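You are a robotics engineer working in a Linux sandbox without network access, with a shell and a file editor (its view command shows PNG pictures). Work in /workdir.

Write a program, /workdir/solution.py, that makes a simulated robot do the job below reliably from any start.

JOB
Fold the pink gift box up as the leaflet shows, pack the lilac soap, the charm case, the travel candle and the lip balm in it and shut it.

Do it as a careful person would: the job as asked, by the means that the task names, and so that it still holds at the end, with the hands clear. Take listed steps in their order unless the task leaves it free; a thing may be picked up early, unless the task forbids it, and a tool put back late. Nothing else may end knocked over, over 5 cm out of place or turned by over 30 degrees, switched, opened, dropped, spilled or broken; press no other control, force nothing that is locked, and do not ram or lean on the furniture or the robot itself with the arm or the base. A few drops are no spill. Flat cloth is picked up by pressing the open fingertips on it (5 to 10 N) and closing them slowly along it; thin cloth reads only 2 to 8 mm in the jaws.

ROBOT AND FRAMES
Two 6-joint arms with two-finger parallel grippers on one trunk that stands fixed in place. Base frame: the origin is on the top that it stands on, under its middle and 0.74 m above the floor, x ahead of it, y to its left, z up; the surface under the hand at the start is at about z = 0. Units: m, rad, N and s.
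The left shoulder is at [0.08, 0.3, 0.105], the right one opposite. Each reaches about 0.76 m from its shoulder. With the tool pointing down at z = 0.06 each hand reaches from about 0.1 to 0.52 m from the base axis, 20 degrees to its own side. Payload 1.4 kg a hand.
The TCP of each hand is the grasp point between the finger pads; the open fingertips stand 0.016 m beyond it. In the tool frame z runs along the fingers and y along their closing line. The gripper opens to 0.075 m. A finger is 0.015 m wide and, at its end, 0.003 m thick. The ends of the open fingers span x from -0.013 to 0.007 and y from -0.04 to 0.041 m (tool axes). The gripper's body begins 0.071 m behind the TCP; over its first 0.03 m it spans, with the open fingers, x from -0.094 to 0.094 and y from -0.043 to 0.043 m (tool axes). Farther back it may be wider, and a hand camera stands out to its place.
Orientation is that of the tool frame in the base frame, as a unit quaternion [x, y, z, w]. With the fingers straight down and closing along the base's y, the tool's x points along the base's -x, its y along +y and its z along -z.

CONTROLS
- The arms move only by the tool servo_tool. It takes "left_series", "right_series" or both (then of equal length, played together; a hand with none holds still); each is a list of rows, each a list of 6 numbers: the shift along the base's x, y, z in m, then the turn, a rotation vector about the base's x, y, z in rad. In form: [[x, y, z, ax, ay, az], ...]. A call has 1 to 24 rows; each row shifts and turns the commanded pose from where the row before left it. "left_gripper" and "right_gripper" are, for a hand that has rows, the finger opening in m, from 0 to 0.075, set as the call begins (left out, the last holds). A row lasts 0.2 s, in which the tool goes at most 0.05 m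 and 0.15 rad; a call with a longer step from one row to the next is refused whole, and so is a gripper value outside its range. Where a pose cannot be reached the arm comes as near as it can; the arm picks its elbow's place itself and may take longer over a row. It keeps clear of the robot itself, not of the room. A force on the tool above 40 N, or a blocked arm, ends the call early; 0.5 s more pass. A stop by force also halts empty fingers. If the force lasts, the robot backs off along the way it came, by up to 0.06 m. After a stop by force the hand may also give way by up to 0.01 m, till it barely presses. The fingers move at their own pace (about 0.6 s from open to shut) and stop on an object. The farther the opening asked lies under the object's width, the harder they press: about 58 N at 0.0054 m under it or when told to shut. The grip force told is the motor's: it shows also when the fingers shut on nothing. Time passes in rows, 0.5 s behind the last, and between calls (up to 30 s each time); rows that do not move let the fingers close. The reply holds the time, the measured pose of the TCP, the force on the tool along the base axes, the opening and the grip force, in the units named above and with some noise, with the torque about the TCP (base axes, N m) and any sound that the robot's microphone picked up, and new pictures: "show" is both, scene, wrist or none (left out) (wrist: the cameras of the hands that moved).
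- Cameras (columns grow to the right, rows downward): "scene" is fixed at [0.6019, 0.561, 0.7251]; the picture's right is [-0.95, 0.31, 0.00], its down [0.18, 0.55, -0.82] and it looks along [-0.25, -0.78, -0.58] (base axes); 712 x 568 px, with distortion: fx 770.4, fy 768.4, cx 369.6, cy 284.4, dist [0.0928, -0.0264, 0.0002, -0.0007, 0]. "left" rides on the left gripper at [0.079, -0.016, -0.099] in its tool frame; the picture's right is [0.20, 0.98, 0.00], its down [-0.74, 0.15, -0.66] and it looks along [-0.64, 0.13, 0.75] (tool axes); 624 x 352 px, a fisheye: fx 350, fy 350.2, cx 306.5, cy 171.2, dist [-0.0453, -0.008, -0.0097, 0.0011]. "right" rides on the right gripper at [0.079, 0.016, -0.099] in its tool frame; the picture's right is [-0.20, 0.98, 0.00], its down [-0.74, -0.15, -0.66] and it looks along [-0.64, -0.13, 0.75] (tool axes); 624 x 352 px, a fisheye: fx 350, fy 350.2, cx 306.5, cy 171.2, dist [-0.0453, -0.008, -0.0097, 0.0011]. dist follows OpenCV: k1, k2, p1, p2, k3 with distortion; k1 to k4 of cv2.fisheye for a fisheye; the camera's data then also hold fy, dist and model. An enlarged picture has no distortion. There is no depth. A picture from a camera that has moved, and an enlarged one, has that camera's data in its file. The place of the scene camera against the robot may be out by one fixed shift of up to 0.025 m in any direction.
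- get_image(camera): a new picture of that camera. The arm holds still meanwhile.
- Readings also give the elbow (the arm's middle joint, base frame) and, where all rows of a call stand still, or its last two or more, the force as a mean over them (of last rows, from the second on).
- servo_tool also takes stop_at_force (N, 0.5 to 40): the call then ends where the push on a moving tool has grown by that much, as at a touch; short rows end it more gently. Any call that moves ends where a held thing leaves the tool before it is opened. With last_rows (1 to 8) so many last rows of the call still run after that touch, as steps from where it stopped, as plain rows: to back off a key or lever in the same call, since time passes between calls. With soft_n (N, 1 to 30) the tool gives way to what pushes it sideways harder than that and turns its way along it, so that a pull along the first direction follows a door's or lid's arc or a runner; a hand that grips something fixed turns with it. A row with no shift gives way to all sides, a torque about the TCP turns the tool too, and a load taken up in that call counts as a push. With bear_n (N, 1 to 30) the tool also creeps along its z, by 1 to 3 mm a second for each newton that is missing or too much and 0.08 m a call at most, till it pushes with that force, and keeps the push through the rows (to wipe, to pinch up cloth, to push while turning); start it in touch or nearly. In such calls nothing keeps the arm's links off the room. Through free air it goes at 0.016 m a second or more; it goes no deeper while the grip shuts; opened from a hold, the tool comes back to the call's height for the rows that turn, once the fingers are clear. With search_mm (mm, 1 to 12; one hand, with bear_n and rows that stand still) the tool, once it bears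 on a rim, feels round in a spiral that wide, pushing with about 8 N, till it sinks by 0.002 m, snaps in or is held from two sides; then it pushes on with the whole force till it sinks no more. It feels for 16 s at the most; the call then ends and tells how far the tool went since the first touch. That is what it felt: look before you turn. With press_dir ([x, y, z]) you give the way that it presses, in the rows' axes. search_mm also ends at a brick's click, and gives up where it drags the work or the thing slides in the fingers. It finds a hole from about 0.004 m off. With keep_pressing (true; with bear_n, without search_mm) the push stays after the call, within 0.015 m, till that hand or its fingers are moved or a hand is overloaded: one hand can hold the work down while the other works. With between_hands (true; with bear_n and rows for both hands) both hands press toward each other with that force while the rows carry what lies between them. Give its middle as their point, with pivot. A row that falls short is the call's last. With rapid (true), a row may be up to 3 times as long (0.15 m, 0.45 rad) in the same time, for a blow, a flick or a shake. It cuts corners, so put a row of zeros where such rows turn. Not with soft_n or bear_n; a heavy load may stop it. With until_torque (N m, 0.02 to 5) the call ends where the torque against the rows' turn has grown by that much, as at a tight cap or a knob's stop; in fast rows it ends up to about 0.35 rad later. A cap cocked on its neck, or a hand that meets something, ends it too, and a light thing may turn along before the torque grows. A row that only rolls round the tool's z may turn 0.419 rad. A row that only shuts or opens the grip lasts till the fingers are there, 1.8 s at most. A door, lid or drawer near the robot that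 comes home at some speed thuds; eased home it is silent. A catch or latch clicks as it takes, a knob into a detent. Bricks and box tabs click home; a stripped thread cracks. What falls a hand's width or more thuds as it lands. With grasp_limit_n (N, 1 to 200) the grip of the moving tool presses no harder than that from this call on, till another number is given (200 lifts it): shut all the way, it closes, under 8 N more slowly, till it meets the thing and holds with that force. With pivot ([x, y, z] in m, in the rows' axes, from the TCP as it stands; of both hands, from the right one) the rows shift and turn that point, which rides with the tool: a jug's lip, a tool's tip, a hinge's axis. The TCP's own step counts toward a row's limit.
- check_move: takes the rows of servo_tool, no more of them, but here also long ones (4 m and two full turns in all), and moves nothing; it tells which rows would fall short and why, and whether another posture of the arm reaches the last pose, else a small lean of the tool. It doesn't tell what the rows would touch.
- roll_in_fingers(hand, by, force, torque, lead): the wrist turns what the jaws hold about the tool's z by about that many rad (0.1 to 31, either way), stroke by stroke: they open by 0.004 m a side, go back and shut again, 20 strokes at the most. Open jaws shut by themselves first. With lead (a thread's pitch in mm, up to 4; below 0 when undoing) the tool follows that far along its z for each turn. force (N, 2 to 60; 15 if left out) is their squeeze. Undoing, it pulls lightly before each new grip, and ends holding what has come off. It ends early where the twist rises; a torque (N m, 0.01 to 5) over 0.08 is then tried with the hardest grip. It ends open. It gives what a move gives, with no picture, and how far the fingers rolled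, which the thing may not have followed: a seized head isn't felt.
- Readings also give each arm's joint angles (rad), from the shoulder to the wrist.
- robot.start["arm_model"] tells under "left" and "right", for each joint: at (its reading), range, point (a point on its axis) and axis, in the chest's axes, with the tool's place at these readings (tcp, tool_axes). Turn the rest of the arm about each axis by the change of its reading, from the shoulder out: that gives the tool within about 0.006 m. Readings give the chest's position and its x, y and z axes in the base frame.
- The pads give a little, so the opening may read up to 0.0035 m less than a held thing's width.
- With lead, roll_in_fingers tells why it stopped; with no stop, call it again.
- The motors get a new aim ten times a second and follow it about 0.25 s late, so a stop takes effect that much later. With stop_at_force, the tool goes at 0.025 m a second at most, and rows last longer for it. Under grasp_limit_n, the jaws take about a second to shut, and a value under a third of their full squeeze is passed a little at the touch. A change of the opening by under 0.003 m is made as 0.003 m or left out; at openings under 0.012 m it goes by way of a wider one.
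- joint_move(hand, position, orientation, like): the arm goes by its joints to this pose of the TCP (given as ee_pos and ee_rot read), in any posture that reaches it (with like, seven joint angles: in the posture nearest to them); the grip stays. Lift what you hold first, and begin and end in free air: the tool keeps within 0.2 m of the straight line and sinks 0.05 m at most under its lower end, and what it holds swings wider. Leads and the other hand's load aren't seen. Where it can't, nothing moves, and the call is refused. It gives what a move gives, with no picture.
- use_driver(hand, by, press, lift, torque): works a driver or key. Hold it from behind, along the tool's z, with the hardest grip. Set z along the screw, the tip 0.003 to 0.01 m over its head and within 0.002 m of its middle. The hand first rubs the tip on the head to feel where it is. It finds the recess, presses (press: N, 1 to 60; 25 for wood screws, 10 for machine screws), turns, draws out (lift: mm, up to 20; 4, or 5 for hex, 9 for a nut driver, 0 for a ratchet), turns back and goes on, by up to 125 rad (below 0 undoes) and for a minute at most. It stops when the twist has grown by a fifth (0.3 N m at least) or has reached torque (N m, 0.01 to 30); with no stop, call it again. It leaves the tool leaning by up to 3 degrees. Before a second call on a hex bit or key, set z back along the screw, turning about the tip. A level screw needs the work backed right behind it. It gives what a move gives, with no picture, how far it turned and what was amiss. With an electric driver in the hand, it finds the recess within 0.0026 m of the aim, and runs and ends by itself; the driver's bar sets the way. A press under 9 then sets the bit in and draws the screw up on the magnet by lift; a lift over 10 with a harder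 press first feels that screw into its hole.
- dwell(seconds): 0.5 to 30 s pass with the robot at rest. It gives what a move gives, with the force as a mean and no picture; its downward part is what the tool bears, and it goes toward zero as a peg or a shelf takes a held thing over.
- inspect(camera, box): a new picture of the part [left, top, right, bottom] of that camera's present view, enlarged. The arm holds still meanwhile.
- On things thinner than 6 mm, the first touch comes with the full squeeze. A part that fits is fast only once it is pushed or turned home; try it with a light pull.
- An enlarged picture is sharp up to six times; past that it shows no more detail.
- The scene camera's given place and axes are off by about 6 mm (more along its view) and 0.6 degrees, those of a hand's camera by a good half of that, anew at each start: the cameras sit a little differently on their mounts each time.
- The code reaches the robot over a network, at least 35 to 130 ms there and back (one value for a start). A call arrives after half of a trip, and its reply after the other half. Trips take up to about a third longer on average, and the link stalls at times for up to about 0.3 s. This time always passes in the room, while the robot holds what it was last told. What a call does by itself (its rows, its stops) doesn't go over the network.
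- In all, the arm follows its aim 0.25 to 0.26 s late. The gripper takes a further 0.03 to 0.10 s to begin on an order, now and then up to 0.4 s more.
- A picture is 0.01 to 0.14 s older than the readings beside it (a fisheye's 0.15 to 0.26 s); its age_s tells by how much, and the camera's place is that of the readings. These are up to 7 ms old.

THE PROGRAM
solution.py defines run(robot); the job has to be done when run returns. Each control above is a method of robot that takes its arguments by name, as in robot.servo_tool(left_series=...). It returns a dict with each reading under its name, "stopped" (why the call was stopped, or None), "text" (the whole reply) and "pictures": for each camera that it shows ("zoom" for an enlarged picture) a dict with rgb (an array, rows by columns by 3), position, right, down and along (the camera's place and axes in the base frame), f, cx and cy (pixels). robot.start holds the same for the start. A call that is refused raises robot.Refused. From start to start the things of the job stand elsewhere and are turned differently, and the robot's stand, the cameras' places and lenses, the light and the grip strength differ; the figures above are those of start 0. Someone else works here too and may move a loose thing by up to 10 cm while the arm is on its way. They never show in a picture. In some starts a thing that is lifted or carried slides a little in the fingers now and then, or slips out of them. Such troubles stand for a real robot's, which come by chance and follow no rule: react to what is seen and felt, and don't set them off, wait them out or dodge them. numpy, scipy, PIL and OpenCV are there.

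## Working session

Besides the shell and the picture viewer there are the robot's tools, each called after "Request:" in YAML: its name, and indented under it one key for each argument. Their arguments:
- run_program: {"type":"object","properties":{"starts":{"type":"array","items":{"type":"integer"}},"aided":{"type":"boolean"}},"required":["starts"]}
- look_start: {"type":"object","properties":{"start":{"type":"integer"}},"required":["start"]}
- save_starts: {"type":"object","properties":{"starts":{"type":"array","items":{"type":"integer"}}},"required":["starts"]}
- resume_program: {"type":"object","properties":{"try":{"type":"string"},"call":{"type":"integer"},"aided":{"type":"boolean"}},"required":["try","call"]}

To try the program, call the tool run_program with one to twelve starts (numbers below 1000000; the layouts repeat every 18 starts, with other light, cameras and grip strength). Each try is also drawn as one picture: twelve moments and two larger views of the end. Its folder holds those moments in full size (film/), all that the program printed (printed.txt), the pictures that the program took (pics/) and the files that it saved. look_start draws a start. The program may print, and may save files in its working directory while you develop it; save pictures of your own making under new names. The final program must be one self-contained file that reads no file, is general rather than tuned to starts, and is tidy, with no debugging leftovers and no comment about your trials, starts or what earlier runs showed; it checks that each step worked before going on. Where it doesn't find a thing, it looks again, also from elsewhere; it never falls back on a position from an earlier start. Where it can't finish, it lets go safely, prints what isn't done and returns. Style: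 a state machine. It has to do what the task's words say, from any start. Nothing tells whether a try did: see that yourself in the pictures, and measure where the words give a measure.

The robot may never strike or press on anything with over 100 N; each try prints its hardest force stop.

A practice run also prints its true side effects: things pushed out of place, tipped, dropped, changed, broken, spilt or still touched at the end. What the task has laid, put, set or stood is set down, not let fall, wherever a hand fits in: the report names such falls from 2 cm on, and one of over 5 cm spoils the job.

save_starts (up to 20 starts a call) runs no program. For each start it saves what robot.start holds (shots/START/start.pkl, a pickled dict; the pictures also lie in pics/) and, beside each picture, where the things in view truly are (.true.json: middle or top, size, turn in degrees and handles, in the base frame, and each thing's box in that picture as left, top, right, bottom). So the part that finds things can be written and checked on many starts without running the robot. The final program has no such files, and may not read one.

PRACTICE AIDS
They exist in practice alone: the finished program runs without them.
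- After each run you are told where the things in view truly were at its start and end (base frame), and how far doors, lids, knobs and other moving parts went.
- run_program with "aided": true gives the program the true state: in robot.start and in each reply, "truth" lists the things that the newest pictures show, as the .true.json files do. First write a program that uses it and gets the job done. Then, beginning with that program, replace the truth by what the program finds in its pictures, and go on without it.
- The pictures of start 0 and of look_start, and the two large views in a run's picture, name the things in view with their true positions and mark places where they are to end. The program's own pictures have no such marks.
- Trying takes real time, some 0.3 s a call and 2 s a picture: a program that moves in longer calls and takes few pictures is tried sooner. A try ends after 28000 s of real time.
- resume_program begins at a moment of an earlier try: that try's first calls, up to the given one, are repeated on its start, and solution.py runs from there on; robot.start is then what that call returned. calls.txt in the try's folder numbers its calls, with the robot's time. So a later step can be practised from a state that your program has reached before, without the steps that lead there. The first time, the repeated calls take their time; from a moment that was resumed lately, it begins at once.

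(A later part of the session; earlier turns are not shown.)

Request:
run_program:
  starts: [1,3,5,8,9,11,13,14]
  aided: true

```text
start 1: the program ran to its end; ended at 886 s after 491 calls; force stops 0; side effects: none; picture: runs/068_start1/film.png
truly, at the start (base frame, m): pink gift box middle [0.237, -0.318, 0.002], turned 75.0 degrees; lilac soap middle [0.024, -0.542, 0.013], turned -10.0 degrees; pink gift box inside top [0.235, -0.318, 0.003], turned 75.0 degrees; charm case middle [0.254, -0.546, 0.015], turned 30.0 degrees; travel candle middle [0.159, -0.056, 0.014], turned -85.0 degrees; lip balm middle [0.258, -0.087, 0.012], turned -34.0 degrees; pink gift box inner wall middle [0.369, -0.354, 0.002], turned to 0.0 degrees (shut 90.0, open 0.0); pink gift box wall top middle [0.346, -0.348, 0.002], turned to -0.0 degrees (shut 90.0, open 0.0); pink gift box right front ear middle [0.353, -0.233, 0.002], turned to -0.0 degrees (shut 90.0, open 0.0); pink gift box front wall middle [0.322, -0.341, 0.002], turned to -0.0 degrees (shut 90.0, open 0.0); pink gift box right side middle [0.266, -0.209, 0.002], turned to 0.0 degrees (shut 90.0, open 0.0); pink gift box left front ear middle [0.294, -0.451, 0.002], turned to -0.0 degrees (shut 90.0, open 0.0); pink gift box left side middle [0.207, -0.427, 0.002], turned to 0.0 degrees (shut 90.0, open 0.0); pink gift box right back ear middle [0.182, -0.186, 0.002], turned to 0.0 degrees (shut 90.0, open 0.0); pink gift box back wall middle [0.151, -0.295, 0.002], turned to -0.0 degrees (shut 90.0, open 0.0); pink gift box left back ear middle [0.122, -0.404, 0.002], turned to 0.0 degrees (shut 90.0, open 0.0)
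truly, at the end (base frame, m): pink gift box middle [0.272, 0.08, 0.002], turned -178.0 degrees; pink gift box inside top [0.272, 0.078, 0.003], turned -178.0 degrees; pink gift box lid middle [0.272, 0.073, 0.042], turned to 95.0 degrees (shut 90.0, open 0.0); pink gift box wall top middle [0.27, 0.144, 0.045], turned to 80.0 degrees (shut 90.0, open 0.0); pink gift box left lid wing middle [0.36, 0.078, 0.026], turned to 88.3 degrees (shut 90.0, open 0.0); pink gift box left side middle [0.364, 0.083, 0.023], turned to 89.5 degrees (shut 90.0, open 0.0); pink gift box inner wall middle [0.27, 0.14, 0.025], turned to 99.4 degrees (shut 90.0, open 0.0); pink gift box left back ear middle [0.342, 0.019, 0.023], turned to 89.3 degrees (shut 90.0, open 0.0); pink gift box lid flap middle [0.27, 0.135, 0.022], turned to 84.0 degrees (shut 90.0, open 0.0); pink gift box front wall middle [0.27, 0.147, 0.023], turned to 89.4 degrees (shut 90.0, open 0.0); pink gift box back wall middle [0.274, 0.012, 0.023], turned to 87.3 degrees (shut 90.0, open 0.0); pink gift box right lid wing middle [0.185, 0.072, 0.026], turned to 88.7 degrees (shut 90.0, open 0.0); pink gift box right side middle [0.18, 0.077, 0.023], turned to 89.5 degrees (shut 90.0, open 0.0)
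truly, parts that move: pink gift box inner wall turns from 90 (shut) to 0 (open) degrees: 0 at the start, 0 to 112.2 on the way, 99.4 at the end; pink gift box wall top turns from 90 (shut) to 0 (open) degrees: -0 at the start, -0 to 83.7 on the way, 80 at the end; pink gift box right front ear turns from 90 (shut) to 0 (open) degrees: -0 at the start, -1.3 to 132.9 on the way, 89.5 at the end; pink gift box front wall turns from 90 (shut) to 0 (open) degrees: -0 at the start, -0.2 to 90.7 on the way, 89.4 at the end; pink gift box right side turns from 90 (shut) to 0 (open) degrees: 0 at the start, 0 to 136.2 on the way, 89.5 at the end; pink gift box left front ear turns from 90 (shut) to 0 (open) degrees: -0 at the start, -1.4 to 153.8 on the way, 89.5 at the end; pink gift box left side turns from 90 (shut) to 0 (open) degrees: 0 at the start, 0 to 135.7 on the way, 89.5 at the end; pink gift box right back ear turns from 90 (shut) to 0 (open) degrees: 0 at the start, -1.4 to 163.1 on the way, 89.8 at the end

start 3: the program ran to its end; ended at 942 s after 559 calls; force stops 0; side effects: none; picture: runs/068_start3/film.png
truly, at the start (base frame, m): pink gift box middle [0.201, 0.117, 0.002], turned 85.0 degrees; pink gift box inside top [0.199, 0.117, 0.003], turned 85.0 degrees; charm case middle [0.272, -0.081, 0.015], turned 136.0 degrees; travel candle middle [0.207, 0.445, 0.014], turned -177.0 degrees; lip balm middle [0.307, 0.373, 0.012], turned 30.0 degrees; pink gift box right front ear middle [0.301, 0.221, 0.002], turned to -0.0 degrees (shut 90.0, open 0.0); pink gift box right side middle [0.211, 0.229, 0.002], turned to 0.0 degrees (shut 90.0, open 0.0); pink gift box inner wall middle [0.338, 0.104, 0.002], turned to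 0.0 degrees (shut 90.0, open 0.0); pink gift box wall top middle [0.313, 0.106, 0.002], turned to -0.0 degrees (shut 90.0, open 0.0); pink gift box front wall middle [0.289, 0.109, 0.002], turned to -0.0 degrees (shut 90.0, open 0.0); pink gift box right back ear middle [0.124, 0.237, 0.002], turned to 0.0 degrees (shut 90.0, open 0.0); pink gift box left front ear middle [0.281, -0.004, 0.002], turned to -0.0 degrees (shut 90.0, open 0.0); pink gift box back wall middle [0.113, 0.125, 0.002], turned to -0.0 degrees (shut 90.0, open 0.0); pink gift box left side middle [0.191, 0.004, 0.002], turned to 0.0 degrees (shut 90.0, open 0.0); pink gift box right lid wing middle [0.037, 0.235, 0.002], turned to 0.0 degrees (shut 90.0, open 0.0); pink gift box lid middle [0.03, 0.132, 0.002], turned to -0.0 degrees (shut 90.0, open 0.0)
truly, at the end (base frame, m): pink gift box middle [0.283, 0.088, 0.002], turned -177.0 degrees; pink gift box inside top [0.283, 0.086, 0.003], turned -177.0 degrees; pink gift box lid middle [0.283, 0.081, 0.043], turned to 94.2 degrees (shut 90.0, open 0.0); pink gift box wall top middle [0.28, 0.151, 0.045], turned to 75.3 degrees (shut 90.0, open 0.0); pink gift box left lid wing middle [0.371, 0.088, 0.027], turned to 88.6 degrees (shut 90.0, open 0.0); pink gift box back wall middle [0.287, 0.02, 0.023], turned to 87.2 degrees (shut 90.0, open 0.0); pink gift box lid flap middle [0.28, 0.143, 0.024], turned to 85.4 degrees (shut 90.0, open 0.0); pink gift box inner wall middle [0.28, 0.148, 0.025], turned to 103.4 degrees (shut 90.0, open 0.0); pink gift box left side middle [0.375, 0.093, 0.023], turned to 89.4 degrees (shut 90.0, open 0.0); pink gift box left back ear middle [0.354, 0.028, 0.023], turned to 89.6 degrees (shut 90.0,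 open 0.0); pink gift box front wall middle [0.279, 0.155, 0.023], turned to 89.5 degrees (shut 90.0, open 0.0); pink gift box left front ear middle [0.344, 0.155, 0.023], turned to 89.6 degrees (shut 90.0, open 0.0); pink gift box right lid wing middle [0.196, 0.078, 0.027], turned to 89.0 degrees (shut 90.0, open 0.0); pink gift box right front ear middle [0.215, 0.148, 0.023], turned to 89.6 degrees (shut 90.0, open 0.0); pink gift box right side middle [0.192, 0.083, 0.023], turned to 89.4 degrees (shut 90.0, open 0.0)
truly, parts that move: pink gift box right front ear turns from 90 (shut) to 0 (open) degrees: -0 at the start, -1.3 to 130.8 on the way, 89.6 at the end; pink gift box right side turns from 90 (shut) to 0 (open) degrees: 0 at the start, 0 to 136.5 on the way, 89.4 at the end; pink gift box inner wall turns from 90 (shut) to 0 (open) degrees: 0 at the start, 0 to 114.5 on the way, 103.4 at the end; pink gift box wall top turns from 90 (shut) to 0 (open) degrees: -0 at the start, -0 to 80.5 on the way, 75.3 at the end; pink gift box front wall turns from 90 (shut) to 0 (open) degrees: -0 at the start, -0.3 to 90.7 on the way, 89.5 at the end; pink gift box right back ear turns from 90 (shut) to 0 (open) degrees: 0 at the start, -1.3 to 165.9 on the way, 89.7 at the end; pink gift box left front ear turns from 90 (shut) to 0 (open) degrees: -0 at the start, -1.4 to 154.9 on the way, 89.6 at the end; pink gift box back wall turns from 90 (shut) to 0 (open) degrees: -0 at the start, -1.3 to 90.6 on the way, 87.2 at the end

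start 5: the program ran to its end; ended at 960 s after 554 calls; force stops 0; side effects: none; picture: runs/068_start5/film.png
truly, at the start (base frame, m): pink gift box middle [0.322, 0.24, 0.002], turned 116.0 degrees; lilac soap middle [0.224, 0.012, 0.013], turned 120.0 degrees; pink gift box inside top [0.32, 0.239, 0.003], turned 116.0 degrees; charm case middle [0.014, 0.126, 0.015], turned 166.0 degrees; travel candle middle [0.253, 0.443, 0.014], turned 104.0 degrees; lip balm middle [0.296, 0.539, 0.012], turned -97.0 degrees; pink gift box right front ear middle [0.354, 0.381, 0.002], turned to -0.0 degrees (shut 90.0, open 0.0); pink gift box right side middle [0.273, 0.342, 0.002], turned to 0.0 degrees (shut 90.0, open 0.0); pink gift box right back ear middle [0.194, 0.303, 0.002], turned to 0.0 degrees (shut 90.0, open 0.0); pink gift box right lid wing middle [0.121, 0.256, 0.002], turned to 0.0 degrees (shut 90.0, open 0.0); pink gift box front wall middle [0.401, 0.278, 0.002], turned to -0.0 degrees (shut 90.0, open 0.0); pink gift box wall top middle [0.424, 0.289, 0.002], turned to -0.0 degrees (shut 90.0, open 0.0); pink gift box inner wall middle [0.446, 0.3, 0.002], turned to 0.0 degrees (shut 90.0, open 0.0); pink gift box left back ear middle [0.292, 0.1, 0.002], turned to 0.0 degrees (shut 90.0, open 0.0); pink gift box left lid wing middle [0.21, 0.071, 0.002], turned to 0.0 degrees (shut 90.0, open 0.0); pink gift box back wall middle [0.243, 0.201, 0.002], turned to -0.0 degrees (shut 90.0, open 0.0)
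truly, at the end (base frame, m): pink gift box middle [0.294, 0.081, 0.002], turned -178.0 degrees; lilac soap middle [0.241, 0.185, 0.013], turned -176.0 degrees; pink gift box inside top [0.294, 0.079, 0.003], turned -178.0 degrees; pink gift box lid middle [0.294, 0.074, 0.041], turned to 95.3 degrees (shut 90.0, open 0.0); pink gift box wall top middle [0.292, 0.144, 0.045], turned to 79.6 degrees (shut 90.0, open 0.0); pink gift box inner wall middle [0.292, 0.14, 0.025], turned to 99.3 degrees (shut 90.0, open 0.0); pink gift box left lid wing middle [0.381, 0.079, 0.025], turned to 89.3 degrees (shut 90.0, open 0.0); pink gift box lid flap middle [0.292, 0.136, 0.021], turned to 84.3 degrees (shut 90.0, open 0.0); pink gift box front wall middle [0.291, 0.147, 0.023], turned to 89.4 degrees (shut 90.0, open 0.0); pink gift box back wall middle [0.297, 0.013, 0.023], turned to 87.7 degrees (shut 90.0, open 0.0); pink gift box left side middle [0.385, 0.084, 0.023], turned to 89.6 degrees (shut 90.0, open 0.0); pink gift box left front ear middle [0.356, 0.146, 0.023], turned to 89.5 degrees (shut 90.0, open 0.0); pink gift box left back ear middle [0.364, 0.02, 0.023], turned to 89.8 degrees (shut 90.0, open 0.0); pink gift box right side middle [0.202, 0.077, 0.023], turned to 89.7 degrees (shut 90.0, open 0.0)
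truly, parts that move: pink gift box right front ear turns from 90 (shut) to 0 (open) degrees: -0 at the start, -1.3 to 132.1 on the way, 89.5 at the end; pink gift box right side turns from 90 (shut) to 0 (open) degrees: 0 at the start, 0 to 136 on the way, 89.7 at the end; pink gift box right back ear turns from 90 (shut) to 0 (open) degrees: 0 at the start, -1.4 to 165.9 on the way, 90.4 at the end; pink gift box right lid wing turns from 90 (shut) to 0 (open) degrees: 0 at the start, 0 to 172 on the way, 90.1 at the end; pink gift box front wall turns from 90 (shut) to 0 (open) degrees: -0 at the start, -0.3 to 90.7 on the way, 89.4 at the end; pink gift box wall top turns from 90 (shut) to 0 (open) degrees: -0 at the start, -0.1 to 83.5 on the way, 79.6 at the end; pink gift box inner wall turns from 90 (shut) to 0 (open) degrees: 0 at the start, -0.1 to 112.8 on the way, 99.3 at the end; pink gift box left back ear turns from 90 (shut) to 0 (open) degrees: 0 at the start, -1.3 to 165 on the way, 89.8 at the end

start 8: the program ran to its end; ended at 925 s after 537 calls; force stops 2, the hardest at 40 N; side effects: none; picture: runs/068_start8/film.png
truly, at the start (base frame, m): pink gift box middle [0.298, -0.315, 0.002], turned 94.0 degrees; lilac soap middle [0.15, -0.521, 0.013], turned -130.0 degrees; pink gift box inside top [0.296, -0.316, 0.003], turned 94.0 degrees; charm case middle [0.367, -0.587, 0.015], turned 163.0 degrees; travel candle middle [0.04, -0.126, 0.014], turned 0.0 degrees; lip balm middle [0.256, -0.065, 0.012], turned 129.0 degrees; pink gift box front wall middle [0.386, -0.31, 0.002], turned to -0.0 degrees (shut 90.0, open 0.0); pink gift box wall top middle [0.411, -0.308, 0.002], turned to -0.0 degrees (shut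 90.0, open 0.0); pink gift box inner wall middle [0.435, -0.306, 0.002], turned to 0.0 degrees (shut 90.0, open 0.0); pink gift box right front ear middle [0.381, -0.197, 0.002], turned to -0.0 degrees (shut 90.0, open 0.0); pink gift box left front ear middle [0.396, -0.422, 0.002], turned to -0.0 degrees (shut 90.0, open 0.0); pink gift box right side middle [0.29, -0.203, 0.002], turned to 0.0 degrees (shut 90.0, open 0.0); pink gift box left side middle [0.306, -0.428, 0.002], turned to 0.0 degrees (shut 90.0, open 0.0); pink gift box back wall middle [0.21, -0.321, 0.002], turned to -0.0 degrees (shut 90.0, open 0.0); pink gift box right back ear middle [0.203, -0.209, 0.002], turned to 0.0 degrees (shut 90.0, open 0.0); pink gift box left back ear middle [0.218, -0.434, 0.002], turned to 0.0 degrees (shut 90.0, open 0.0)
truly, at the end (base frame, m): pink gift box middle [0.29, 0.091, 0.002], turned 179.0 degrees; lilac soap middle [0.244, 0.079, 0.027], turned 87.0 degrees; pink gift box inside top [0.29, 0.089, 0.003], turned 179.0 degrees; charm case middle [0.355, 0.103, 0.018], turned 172.0 degrees; travel candle middle [0.292, 0.055, 0.017], turned 64.0 degrees; lip balm middle [0.292, 0.112, 0.015], turned 32.0 degrees; pink gift box right back ear middle [0.221, 0.027, 0.024], turned to 85.2 degrees (shut 90.0, open 0.0); pink gift box right side middle [0.198, 0.092, 0.023], turned to 88.5 degrees (shut 90.0, open 0.0); pink gift box back wall middle [0.288, 0.003, 0.007], turned to 15.4 degrees (shut 90.0, open 0.0); pink gift box wall top middle [0.291, 0.154, 0.045], turned to 80.0 degrees (shut 90.0, open 0.0); pink gift box left back ear middle [0.356, 0.024, 0.023], turned to 84.8 degrees (shut 90.0, open 0.0); pink gift box inner wall middle [0.291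, 0.15, 0.025], turned to 98.9 degrees (shut 90.0, open 0.0); pink gift box right front ear middle [0.226, 0.155, 0.024], turned to 89.5 degrees (shut 90.0, open 0.0); pink gift box front wall middle [0.291, 0.157, 0.023], turned to 89.4 degrees (shut 90.0, open 0.0); pink gift box right lid wing middle [0.2, -0.074, 0.045], turned to 89.7 degrees (shut 90.0, open 0.0); pink gift box lid middle [0.287, -0.077, 0.029], turned to -0.6 degrees (shut 90.0, open 0.0)
truly, parts that move: pink gift box front wall turns from 90 (shut) to 0 (open) degrees: -0 at the start, -0.3 to 90.7 on the way, 89.4 at the end; pink gift box wall top turns from 90 (shut) to 0 (open) degrees: -0 at the start, -0 to 82.7 on the way, 80 at the end; pink gift box inner wall turns from 90 (shut) to 0 (open) degrees: 0 at the start, 0 to 112.2 on the way, 98.9 at the end; pink gift box right front ear turns from 90 (shut) to 0 (open) degrees: -0 at the start, -1.3 to 132.1 on the way, 89.5 at the end; pink gift box left front ear turns from 90 (shut) to 0 (open) degrees: -0 at the start, -1.6 to 161.2 on the way, 89.5 at the end; pink gift box right side turns from 90 (shut) to 0 (open) degrees: 0 at the start, 0 to 136.6 on the way, 88.5 at the end; pink gift box left side turns from 90 (shut) to 0 (open) degrees: 0 at the start, 0 to 135.7 on the way, 89.1 at the end; pink gift box back wall turns from 90 (shut) to 0 (open) degrees: -0 at the start, -1 to 19.1 on the way, 15.4 at the end

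start 9: the program ran to its end; ended at 967 s after 557 calls; force stops 0; side effects: pamper case is still touched; picture: runs/068_start9/film.png
truly, at the start (base frame, m): pink gift box middle [0.259, -0.22, 0.002], turned 57.0 degrees; lilac soap middle [0.025, -0.494, 0.013], turned -44.0 degrees; pink gift box inside top [0.258, -0.219, 0.003], turned 57.0 degrees; charm case middle [0.296, -0.456, 0.015], turned 51.0 degrees; travel candle middle [0.352, 0.101, 0.014], turned -120.0 degrees; lip balm middle [0.246, -0.009, 0.012], turned -90.0 degrees; pink gift box inner wall middle [0.374, -0.295, 0.002], turned to 0.0 degrees (shut 90.0, open 0.0); pink gift box wall top middle [0.354, -0.282, 0.002], turned to -0.0 degrees (shut 90.0, open 0.0); pink gift box front wall middle [0.333, -0.268, 0.002], turned to -0.0 degrees (shut 90.0, open 0.0); pink gift box right front ear middle [0.397, -0.175, 0.002], turned to -0.0 degrees (shut 90.0, open 0.0); pink gift box left front ear middle [0.272, -0.364, 0.002], turned to -0.0 degrees (shut 90.0, open 0.0); pink gift box right side middle [0.322, -0.125, 0.002], turned to 0.0 degrees (shut 90.0, open 0.0); pink gift box left side middle [0.197, -0.314, 0.002], turned to 0.0 degrees (shut 90.0, open 0.0); pink gift box back wall middle [0.186, -0.171, 0.002], turned to -0.0 degrees (shut 90.0, open 0.0); pink gift box right back ear middle [0.248, -0.077, 0.002], turned to 0.0 degrees (shut 90.0, open 0.0); pink gift box left back ear middle [0.124, -0.266, 0.002], turned to 0.0 degrees (shut 90.0, open 0.0)
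truly, at the end (base frame, m): pink gift box middle [0.27, 0.089, 0.001], turned -175.0 degrees; lilac soap middle [0.221, 0.079, 0.016], turned -177.0 degrees; pink gift box inside top [0.271, 0.087, 0.003], turned -175.0 degrees; charm case middle [0.332, 0.109, 0.018], turned 92.0 degrees; travel candle middle [0.288, 0.042, 0.017], turned -171.0 degrees; lip balm middle [0.29, 0.121, 0.015], turned -146.0 degrees; pink gift box left front ear middle [0.33, 0.158, 0.024], turned to 89.5 degrees (shut 90.0, open 0.0); pink gift box wall top middle [0.265, 0.152, 0.045], turned to 82.5 degrees (shut 90.0, open 0.0); pink gift box inner wall middle [0.266, 0.149, 0.024], turned to 96.4 degrees (shut 90.0, open 0.0); pink gift box left side middle [0.362, 0.097, 0.023], turned to 88.6 degrees (shut 90.0, open 0.0); pink gift box front wall middle [0.265, 0.156, 0.023], turned to 89.3 degrees (shut 90.0, open 0.0); pink gift box left back ear middle [0.343, 0.031, 0.023], turned to 87.1 degrees (shut 90.0, open 0.0); pink gift box back wall middle [0.278, 0.002, 0.007], turned to 14.4 degrees (shut 90.0, open 0.0); pink gift box right side middle [0.179, 0.082, 0.023], turned to 88.7 degrees (shut 90.0, open 0.0); pink gift box right back ear middle [0.208, 0.019, 0.023], turned to 85.4 degrees (shut 90.0, open 0.0); pink gift box lid flap middle [0.29, -0.148, 0.054], turned to 44.1 degrees (shut 90.0, open 0.0)
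truly, parts that move: pink gift box inner wall turns from 90 (shut) to 0 (open) degrees: 0 at the start, 0 to 111.6 on the way, 96.4 at the end; pink gift box wall top turns from 90 (shut) to 0 (open) degrees: -0 at the start, -0 to 84.7 on the way, 82.5 at the end; pink gift box front wall turns from 90 (shut) to 0 (open) degrees: -0 at the start, -0.3 to 90.7 on the way, 89.3 at the end; pink gift box right front ear turns from 90 (shut) to 0 (open) degrees: -0 at the start, -1.4 to 133.6 on the way, 89.5 at the end; pink gift box left front ear turns from 90 (shut) to 0 (open) degrees: -0 at the start, -1.4 to 164.6 on the way, 89.5 at the end; pink gift box right side turns from 90 (shut) to 0 (open) degrees: 0 at the start, 0 to 135.8 on the way, 88.7 at the end; pink gift box left side turns from 90 (shut) to 0 (open) degrees: 0 at the start, 0 to 136 on the way, 88.6 at the end; pink gift box back wall turns from 90 (shut) to 0 (open) degrees: -0 at the start, -1.4 to 17.7 on the way, 14.4 at the end

start 11: the program ran to its end; ended at 840 s after 500 calls; force stops 0; side effects: none; picture: runs/068_start11/film.png
truly, at the start (base frame, m): pink gift box middle [0.256, 0.297, 0.002], turned 118.0 degrees; lilac soap middle [0.324, 0.118, 0.013], turned -112.0 degrees; pink gift box inside top [0.254, 0.296, 0.003], turned 118.0 degrees; charm case middle [0.175, 0.034, 0.015], turned 141.0 degrees; travel candle middle [0.37, 0.541, 0.014], turned 123.0 degrees; lip balm middle [0.063, 0.548, 0.012], turned 109.0 degrees; pink gift box left front ear middle [0.389, 0.24, 0.002], turned to -0.0 degrees (shut 90.0, open 0.0); pink gift box inner wall middle [0.377, 0.362, 0.002], turned to 0.0 degrees (shut 90.0, open 0.0); pink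 gift box wall top middle [0.355, 0.351, 0.002], turned to -0.0 degrees (shut 90.0, open 0.0); pink gift box front wall middle [0.334, 0.339, 0.002], turned to -0.0 degrees (shut 90.0, open 0.0); pink gift box left side middle [0.309, 0.197, 0.002], turned to 0.0 degrees (shut 90.0, open 0.0); pink gift box right front ear middle [0.282, 0.439, 0.002], turned to -0.0 degrees (shut 90.0, open 0.0); pink gift box left back ear middle [0.232, 0.156, 0.002], turned to 0.0 degrees (shut 90.0, open 0.0); pink gift box right side middle [0.202, 0.397, 0.002], turned to 0.0 degrees (shut 90.0, open 0.0); pink gift box back wall middle [0.178, 0.255, 0.002], turned to -0.0 degrees (shut 90.0, open 0.0); pink gift box right back ear middle [0.125, 0.355, 0.002], turned to 0.0 degrees (shut 90.0, open 0.0)
truly, at the end (base frame, m): pink gift box middle [0.282, 0.083, 0.002], turned -177.0 degrees; pink gift box inside top [0.283, 0.081, 0.003], turned -177.0 degrees; pink gift box lid middle [0.283, 0.076, 0.042], turned to 95.2 degrees (shut 90.0, open 0.0); pink gift box wall top middle [0.279, 0.146, 0.045], turned to 77.7 degrees (shut 90.0, open 0.0); pink gift box left lid wing middle [0.37, 0.083, 0.026], turned to 88.2 degrees (shut 90.0, open 0.0); pink gift box left side middle [0.374, 0.088, 0.023], turned to 89.6 degrees (shut 90.0, open 0.0); pink gift box inner wall middle [0.279, 0.142, 0.025], turned to 101.1 degrees (shut 90.0, open 0.0); pink gift box left front ear middle [0.343, 0.15, 0.023], turned to 89.6 degrees (shut 90.0, open 0.0); pink gift box lid flap middle [0.279, 0.138, 0.022], turned to 84.4 degrees (shut 90.0, open 0.0); pink gift box left back ear middle [0.353, 0.023, 0.023], turned to 89.3 degrees (shut 90.0, open 0.0); pink gift box back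 wall middle [0.286, 0.015, 0.023], turned to 87.4 degrees (shut 90.0, open 0.0); pink gift box front wall middle [0.279, 0.149, 0.023], turned to 89.5 degrees (shut 90.0, open 0.0); pink gift box right lid wing middle [0.196, 0.073, 0.026], turned to 88.7 degrees (shut 90.0, open 0.0); pink gift box right side middle [0.191, 0.077, 0.023], turned to 89.6 degrees (shut 90.0, open 0.0)
truly, parts that move: pink gift box left front ear turns from 90 (shut) to 0 (open) degrees: -0 at the start, -1.4 to 160.6 on the way, 89.6 at the end; pink gift box inner wall turns from 90 (shut) to 0 (open) degrees: 0 at the start, 0 to 113.5 on the way, 101.1 at the end; pink gift box wall top turns from 90 (shut) to 0 (open) degrees: -0 at the start, -0 to 81.4 on the way, 77.7 at the end; pink gift box front wall turns from 90 (shut) to 0 (open) degrees: -0 at the start, -0.3 to 90.7 on the way, 89.5 at the end; pink gift box left side turns from 90 (shut) to 0 (open) degrees: 0 at the start, 0 to 136.6 on the way, 89.6 at the end; pink gift box right front ear turns from 90 (shut) to 0 (open) degrees: -0 at the start, -1.3 to 132.7 on the way, 89.5 at the end; pink gift box left back ear turns from 90 (shut) to 0 (open) degrees: 0 at the start, -1.3 to 165.9 on the way, 89.3 at the end; pink gift box right side turns from 90 (shut) to 0 (open) degrees: 0 at the start, 0 to 136.3 on the way, 89.6 at the end

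start 13: the program ran to its end; ended at 947 s after 531 calls; force stops 0; side effects: none; picture: runs/068_start13/film.png
truly, at the start (base frame, m): pink gift box middle [0.268, -0.167, 0.002], turned 103.0 degrees; lilac soap middle [0.27, -0.5, 0.013], turned 25.0 degrees; pink gift box inside top [0.267, -0.167, 0.003], turned 103.0 degrees; charm case middle [0.163, -0.427, 0.015], turned 30.0 degrees; travel candle middle [0.173, 0.002, 0.014], turned -116.0 degrees; lip balm middle [0.331, 0.038, 0.012], turned -29.0 degrees; pink gift box left lid wing middle [0.122, -0.307, 0.002], turned to 0.0 degrees (shut 90.0, open 0.0); pink gift box left back ear middle [0.209, -0.297, 0.002], turned to 0.0 degrees (shut 90.0, open 0.0); pink gift box right front ear middle [0.33, -0.036, 0.002], turned to -0.0 degrees (shut 90.0, open 0.0); pink gift box left side middle [0.294, -0.277, 0.002], turned to 0.0 degrees (shut 90.0, open 0.0); pink gift box right side middle [0.243, -0.056, 0.002], turned to 0.0 degrees (shut 90.0, open 0.0); pink gift box left front ear middle [0.382, -0.256, 0.002], turned to -0.0 degrees (shut 90.0, open 0.0); pink gift box inner wall middle [0.402, -0.135, 0.002], turned to 0.0 degrees (shut 90.0, open 0.0); pink gift box lid middle [0.102, -0.206, 0.002], turned to -0.0 degrees (shut 90.0, open 0.0)
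truly, at the end (base frame, m): pink gift box middle [0.279, 0.088, 0.002], turned -175.0 degrees; pink gift box inside top [0.279, 0.086, 0.003], turned -175.0 degrees; pink gift box lid middle [0.279, 0.081, 0.041], turned to 95.5 degrees (shut 90.0, open 0.0); pink gift box wall top middle [0.273, 0.151, 0.045], turned to 87.0 degrees (shut 90.0, open 0.0); pink gift box left lid wing middle [0.367, 0.09, 0.025], turned to 87.5 degrees (shut 90.0, open 0.0); pink gift box back wall middle [0.285, 0.021, 0.023], turned to 87.6 degrees (shut 90.0, open 0.0); pink gift box left side middle [0.37, 0.096, 0.023], turned to 89.6 degrees (shut 90.0, open 0.0); pink gift box left back ear middle [0.351, 0.03, 0.023], turned to 89.4 degrees (shut 90.0, open 0.0); pink gift box inner wall middle [0.274, 0.148, 0.024], turned to 92.1 degrees (shut 90.0, open 0.0); pink gift box lid flap middle [0.274, 0.143, 0.021], turned to 84.1 degrees (shut 90.0, open 0.0); pink gift box front wall middle [0.273, 0.155, 0.023], turned to 89.3 degrees (shut 90.0, open 0.0); pink gift box left front ear middle [0.338, 0.157, 0.023], turned to 89.5 degrees (shut 90.0, open 0.0); pink gift box right side middle [0.188, 0.08, 0.023], turned to 89.7 degrees (shut 90.0, open 0.0)
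truly, parts that move: pink gift box left lid wing turns from 90 (shut) to 0 (open) degrees: 0 at the start, 0 to 172 on the way, 87.5 at the end; pink gift box left back ear turns from 90 (shut) to 0 (open) degrees: 0 at the start, -1.4 to 167.5 on the way, 89.4 at the end; pink gift box right front ear turns from 90 (shut) to 0 (open) degrees: -0 at the start, -1.3 to 131.6 on the way, 89.5 at the end; pink gift box left side turns from 90 (shut) to 0 (open) degrees: 0 at the start, 0 to 135.8 on the way, 89.6 at the end; pink gift box right side turns from 90 (shut) to 0 (open) degrees: 0 at the start, 0 to 136.3 on the way, 89.7 at the end; pink gift box left front ear turns from 90 (shut) to 0 (open) degrees: -0 at the start, -1.3 to 159.4 on the way, 89.5 at the end; pink gift box inner wall turns from 90 (shut) to 0 (open) degrees: 0 at the start, 0 to 111.7 on the way, 92.1 at the end; pink gift box lid turns from 90 (shut) to 0 (open) degrees: -0 at the start, -0.9 to 95.5 on the way, 95.5 at the end

start 14: the program ran to its end; ended at 347 s after 252 calls; force stops 1, the hardest at 40 N; side effects: pamper balm on the floor; pamper balm was dropped, not set down; picture: runs/068_start14/film.png
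truly, at the start (base frame, m): pink gift box middle [0.262, -0.3, 0.002], turned 105.0 degrees; lilac soap middle [0.201, -0.644, 0.013], turned 139.0 degrees; pink gift box inside top [0.26, -0.3, 0.003], turned 105.0 degrees; charm case middle [0.029, -0.485, 0.015], turned -70.0 degrees; travel candle middle [0.14, -0.048, 0.014], turned 41.0 degrees; lip balm middle [0.35, -0.102, 0.012], turned 13.0 degrees; pink gift box inner wall middle [0.395, -0.264, 0.002], turned to 0.0 degrees (shut 90.0, open 0.0); pink gift box wall top middle [0.371, -0.271, 0.002], turned to -0.0 degrees (shut 90.0, open 0.0); pink gift box front wall middle [0.347, -0.277, 0.002], turned to -0.0 degrees (shut 90.0, open 0.0); pink gift box left front ear middle [0.378, -0.386, 0.002], turned to -0.0 degrees (shut 90.0, open 0.0); pink gift box right front ear middle [0.32, -0.167, 0.002], turned to -0.0 degrees (shut 90.0, open 0.0); pink gift box left side middle [0.291, -0.409, 0.002], turned to 0.0 degrees (shut 90.0, open 0.0); pink gift box right side middle [0.232, -0.191, 0.002], turned to 0.0 degrees (shut 90.0, open 0.0); pink gift box back wall middle [0.176, -0.323, 0.002], turned to -0.0 degrees (shut 90.0, open 0.0); pink gift box left back ear middle [0.206, -0.432, 0.002], turned to 0.0 degrees (shut 90.0, open 0.0); pink gift box right back ear middle [0.148, -0.214, 0.002], turned to 0.0 degrees (shut 90.0, open 0.0)
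truly, at the end (base frame, m): pink gift box middle [0.246, -0.252, 0.002], turned 120.0 degrees; lilac soap middle [0.201, -0.644, 0.013], turned 139.0 degrees; pink gift box inside top [0.244, -0.253, 0.003], turned 120.0 degrees; charm case middle [0.029, -0.485, 0.015], turned -70.0 degrees; travel candle middle [0.204, -0.533, 0.014], turned 165.0 degrees; pink gift box right front ear middle [0.267, -0.109, 0.002], turned to 0.0 degrees (shut 90.0, open 0.0); pink gift box front wall middle [0.322, -0.208, 0.002], turned to 0.0 degrees (shut 90.0, open 0.0); pink gift box right side middle [0.189, -0.155, 0.002], turned to 0.0 degrees (shut 90.0, open 0.0); pink gift box wall top middle [0.343, -0.195, 0.002], turned to -0.0 degrees (shut 90.0, open 0.0); pink gift box inner wall middle [0.364, -0.183, 0.002], turned to -0.0 degrees (shut 90.0, open 0.0); pink gift box right back ear middle [0.113, -0.199, 0.002], turned to 0.0 degrees (shut 90.0, open 0.0); pink gift box back wall middle [0.17, -0.297, 0.002], turned to -0.0 degrees (shut 90.0, open 0.0); pink gift box left front ear middle [0.381, -0.304, 0.002], turned to 0.0 degrees (shut 90.0, open 0.0); pink gift box left side middle [0.303, -0.35, 0.002], turned to -0.0 degrees (shut 90.0, open 0.0); pink gift box left back ear middle [0.227, -0.394, 0.002], turned to 0.0 degrees (shut 90.0, open 0.0); pink gift box right lid wing middle [0.044, -0.252, 0.002], turned to 0.0 degrees (shut 90.0, open 0.0)
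truly, parts that move: pink gift box inner wall turns from 90 (shut) to 0 (open) degrees: 0 at the start, 0 to 0 on the way, -0 at the end; pink gift box wall top turns from 90 (shut) to 0 (open) degrees: -0 at the start, -0 to -0 on the way, -0 at the end; pink gift box front wall turns from 90 (shut) to 0 (open) degrees: -0 at the start, -0 to -0 on the way, 0 at the end; pink gift box left front ear turns from 90 (shut) to 0 (open) degrees: -0 at the start, -0 to -0 on the way, 0 at the end; pink gift box right front ear turns from 90 (shut) to 0 (open) degrees: -0 at the start, -0 to -0 on the way, 0 at the end; pink gift box left side turns from 90 (shut) to 0 (open) degrees: 0 at the start, 0 to 0 on the way, -0 at the end; pink gift box right side turns from 90 (shut) to 0 (open) degrees: 0 at the start, 0 to 0 on the way, 0 at the end; pink gift box back wall turns from 90 (shut) to 0 (open) degrees: -0 at the start, -0 to -0 on the way, -0 at the end
```

```bash
cd /workdir && wc -l src/*.py && ./out 068 '*' '^(!!|  >>|== END)' | head -80
```

```text
  160 src/a_geom.py
  143 src/b_box.py
  140 src/c_view.py
  144 src/d_track.py
  107 src/e_find.py
  144 src/f_arms.py
  190 src/g_bench.py
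  194 src/gg_gifts.py
  538 src/h_job.py
  121 src/x_base.py
   30 src/y_truth.py
   69 src/z_dev.py
 1980 total
#### 068_start1
  >> 250 heard: click, click
!! TROUBLE the lip balm is not held square ['pack', 'carry', 'carry', 'check_load']
== END done 490 t884 (272,80,2) h92 ba=87 li=95 tu=84 be+90 w+89 be-89 w-88
#### 068_start11
  >> 252 heard: click, click
== END done 498 t839 (283,83,2) h93 ba=87 li=95 tu=84 be+90 w+89 be-89 w-88
#### 068_start13
  >> 270 heard: click, click
!! TROUBLE the lip balm is not held square ['pack', 'carry', 'carry', 'check_load']
== END done 530 t945 (279,88,2) h95 ba=88 li=96 tu=84 be+90 w+88 be-89 w-88
#### 068_start14
!! TROUBLE stopped in row 1 (right hand): the force on the tool passed its limit at 40 N (the readings are from after the stop); the commanded pose is now the measured on
  >> 55 heard: thud
!! TROUBLE the lip balm is not to be seen ['clear_table', 'seek']
!! TROUBLE the lip balm is not to be seen ['clear_table', 'seek']
!! TROUBLE the lip balm is not to be seen ['clear_table', 'seek']
== END recover 251 t347 (246,-252,2) h30 
#### 068_start3
  >> 288 heard: click, click
== END done 557 t940 (283,88,2) h93 ba=87 li=94 tu=85 be+90 w+89 be-90 w-89
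#### 068_start5
  >> 290 heard: click, click
== END done 552 t958 (294,80,2) h92 ba=88 li=95 tu=84 be+90 w+90 be-90 w-89
#### 068_start8
  >> 249 heard: click, click
!! TROUBLE stopped in row 1 (right hand): the force on the tool passed its limit at 40 N (the readings are from after the stop); the commanded pose is now the measured on
!! TROUBLE stopped in row 1 (left hand): the force on the tool passed its limit at 40 N (the readings are from after the stop); the commanded pose is now the measured one
!! TROUBLE the lilac soap is not where it was seen ['pack', 'carry', 'carry', 'hover']
!! TROUBLE the lilac soap is not where it was seen ['pack', 'carry', 'carry', 'hover']
== END recover 536 t924 (290,91,2) h89 ba=15 tu=44 be+85 w+90 be-85 w-89
#### 068_start9
  >> 250 heard: click, click
!! TROUBLE the charm case is not where it was seen ['pack', 'carry', 'carry', 'hover']
!! TROUBLE the lip balm is not held square ['pack', 'carry', 'carry', 'check_load']
!! TROUBLE the lip balm is not held square ['pack', 'carry', 'carry', 'check_load']
!! TROUBLE the lip balm is not held square ['pack', 'carry', 'carry', 'check_load']
== END recover 556 t967 (270,89,2) h95 ba=14 tu=44 be+85 w+90 be-87 w-89
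```

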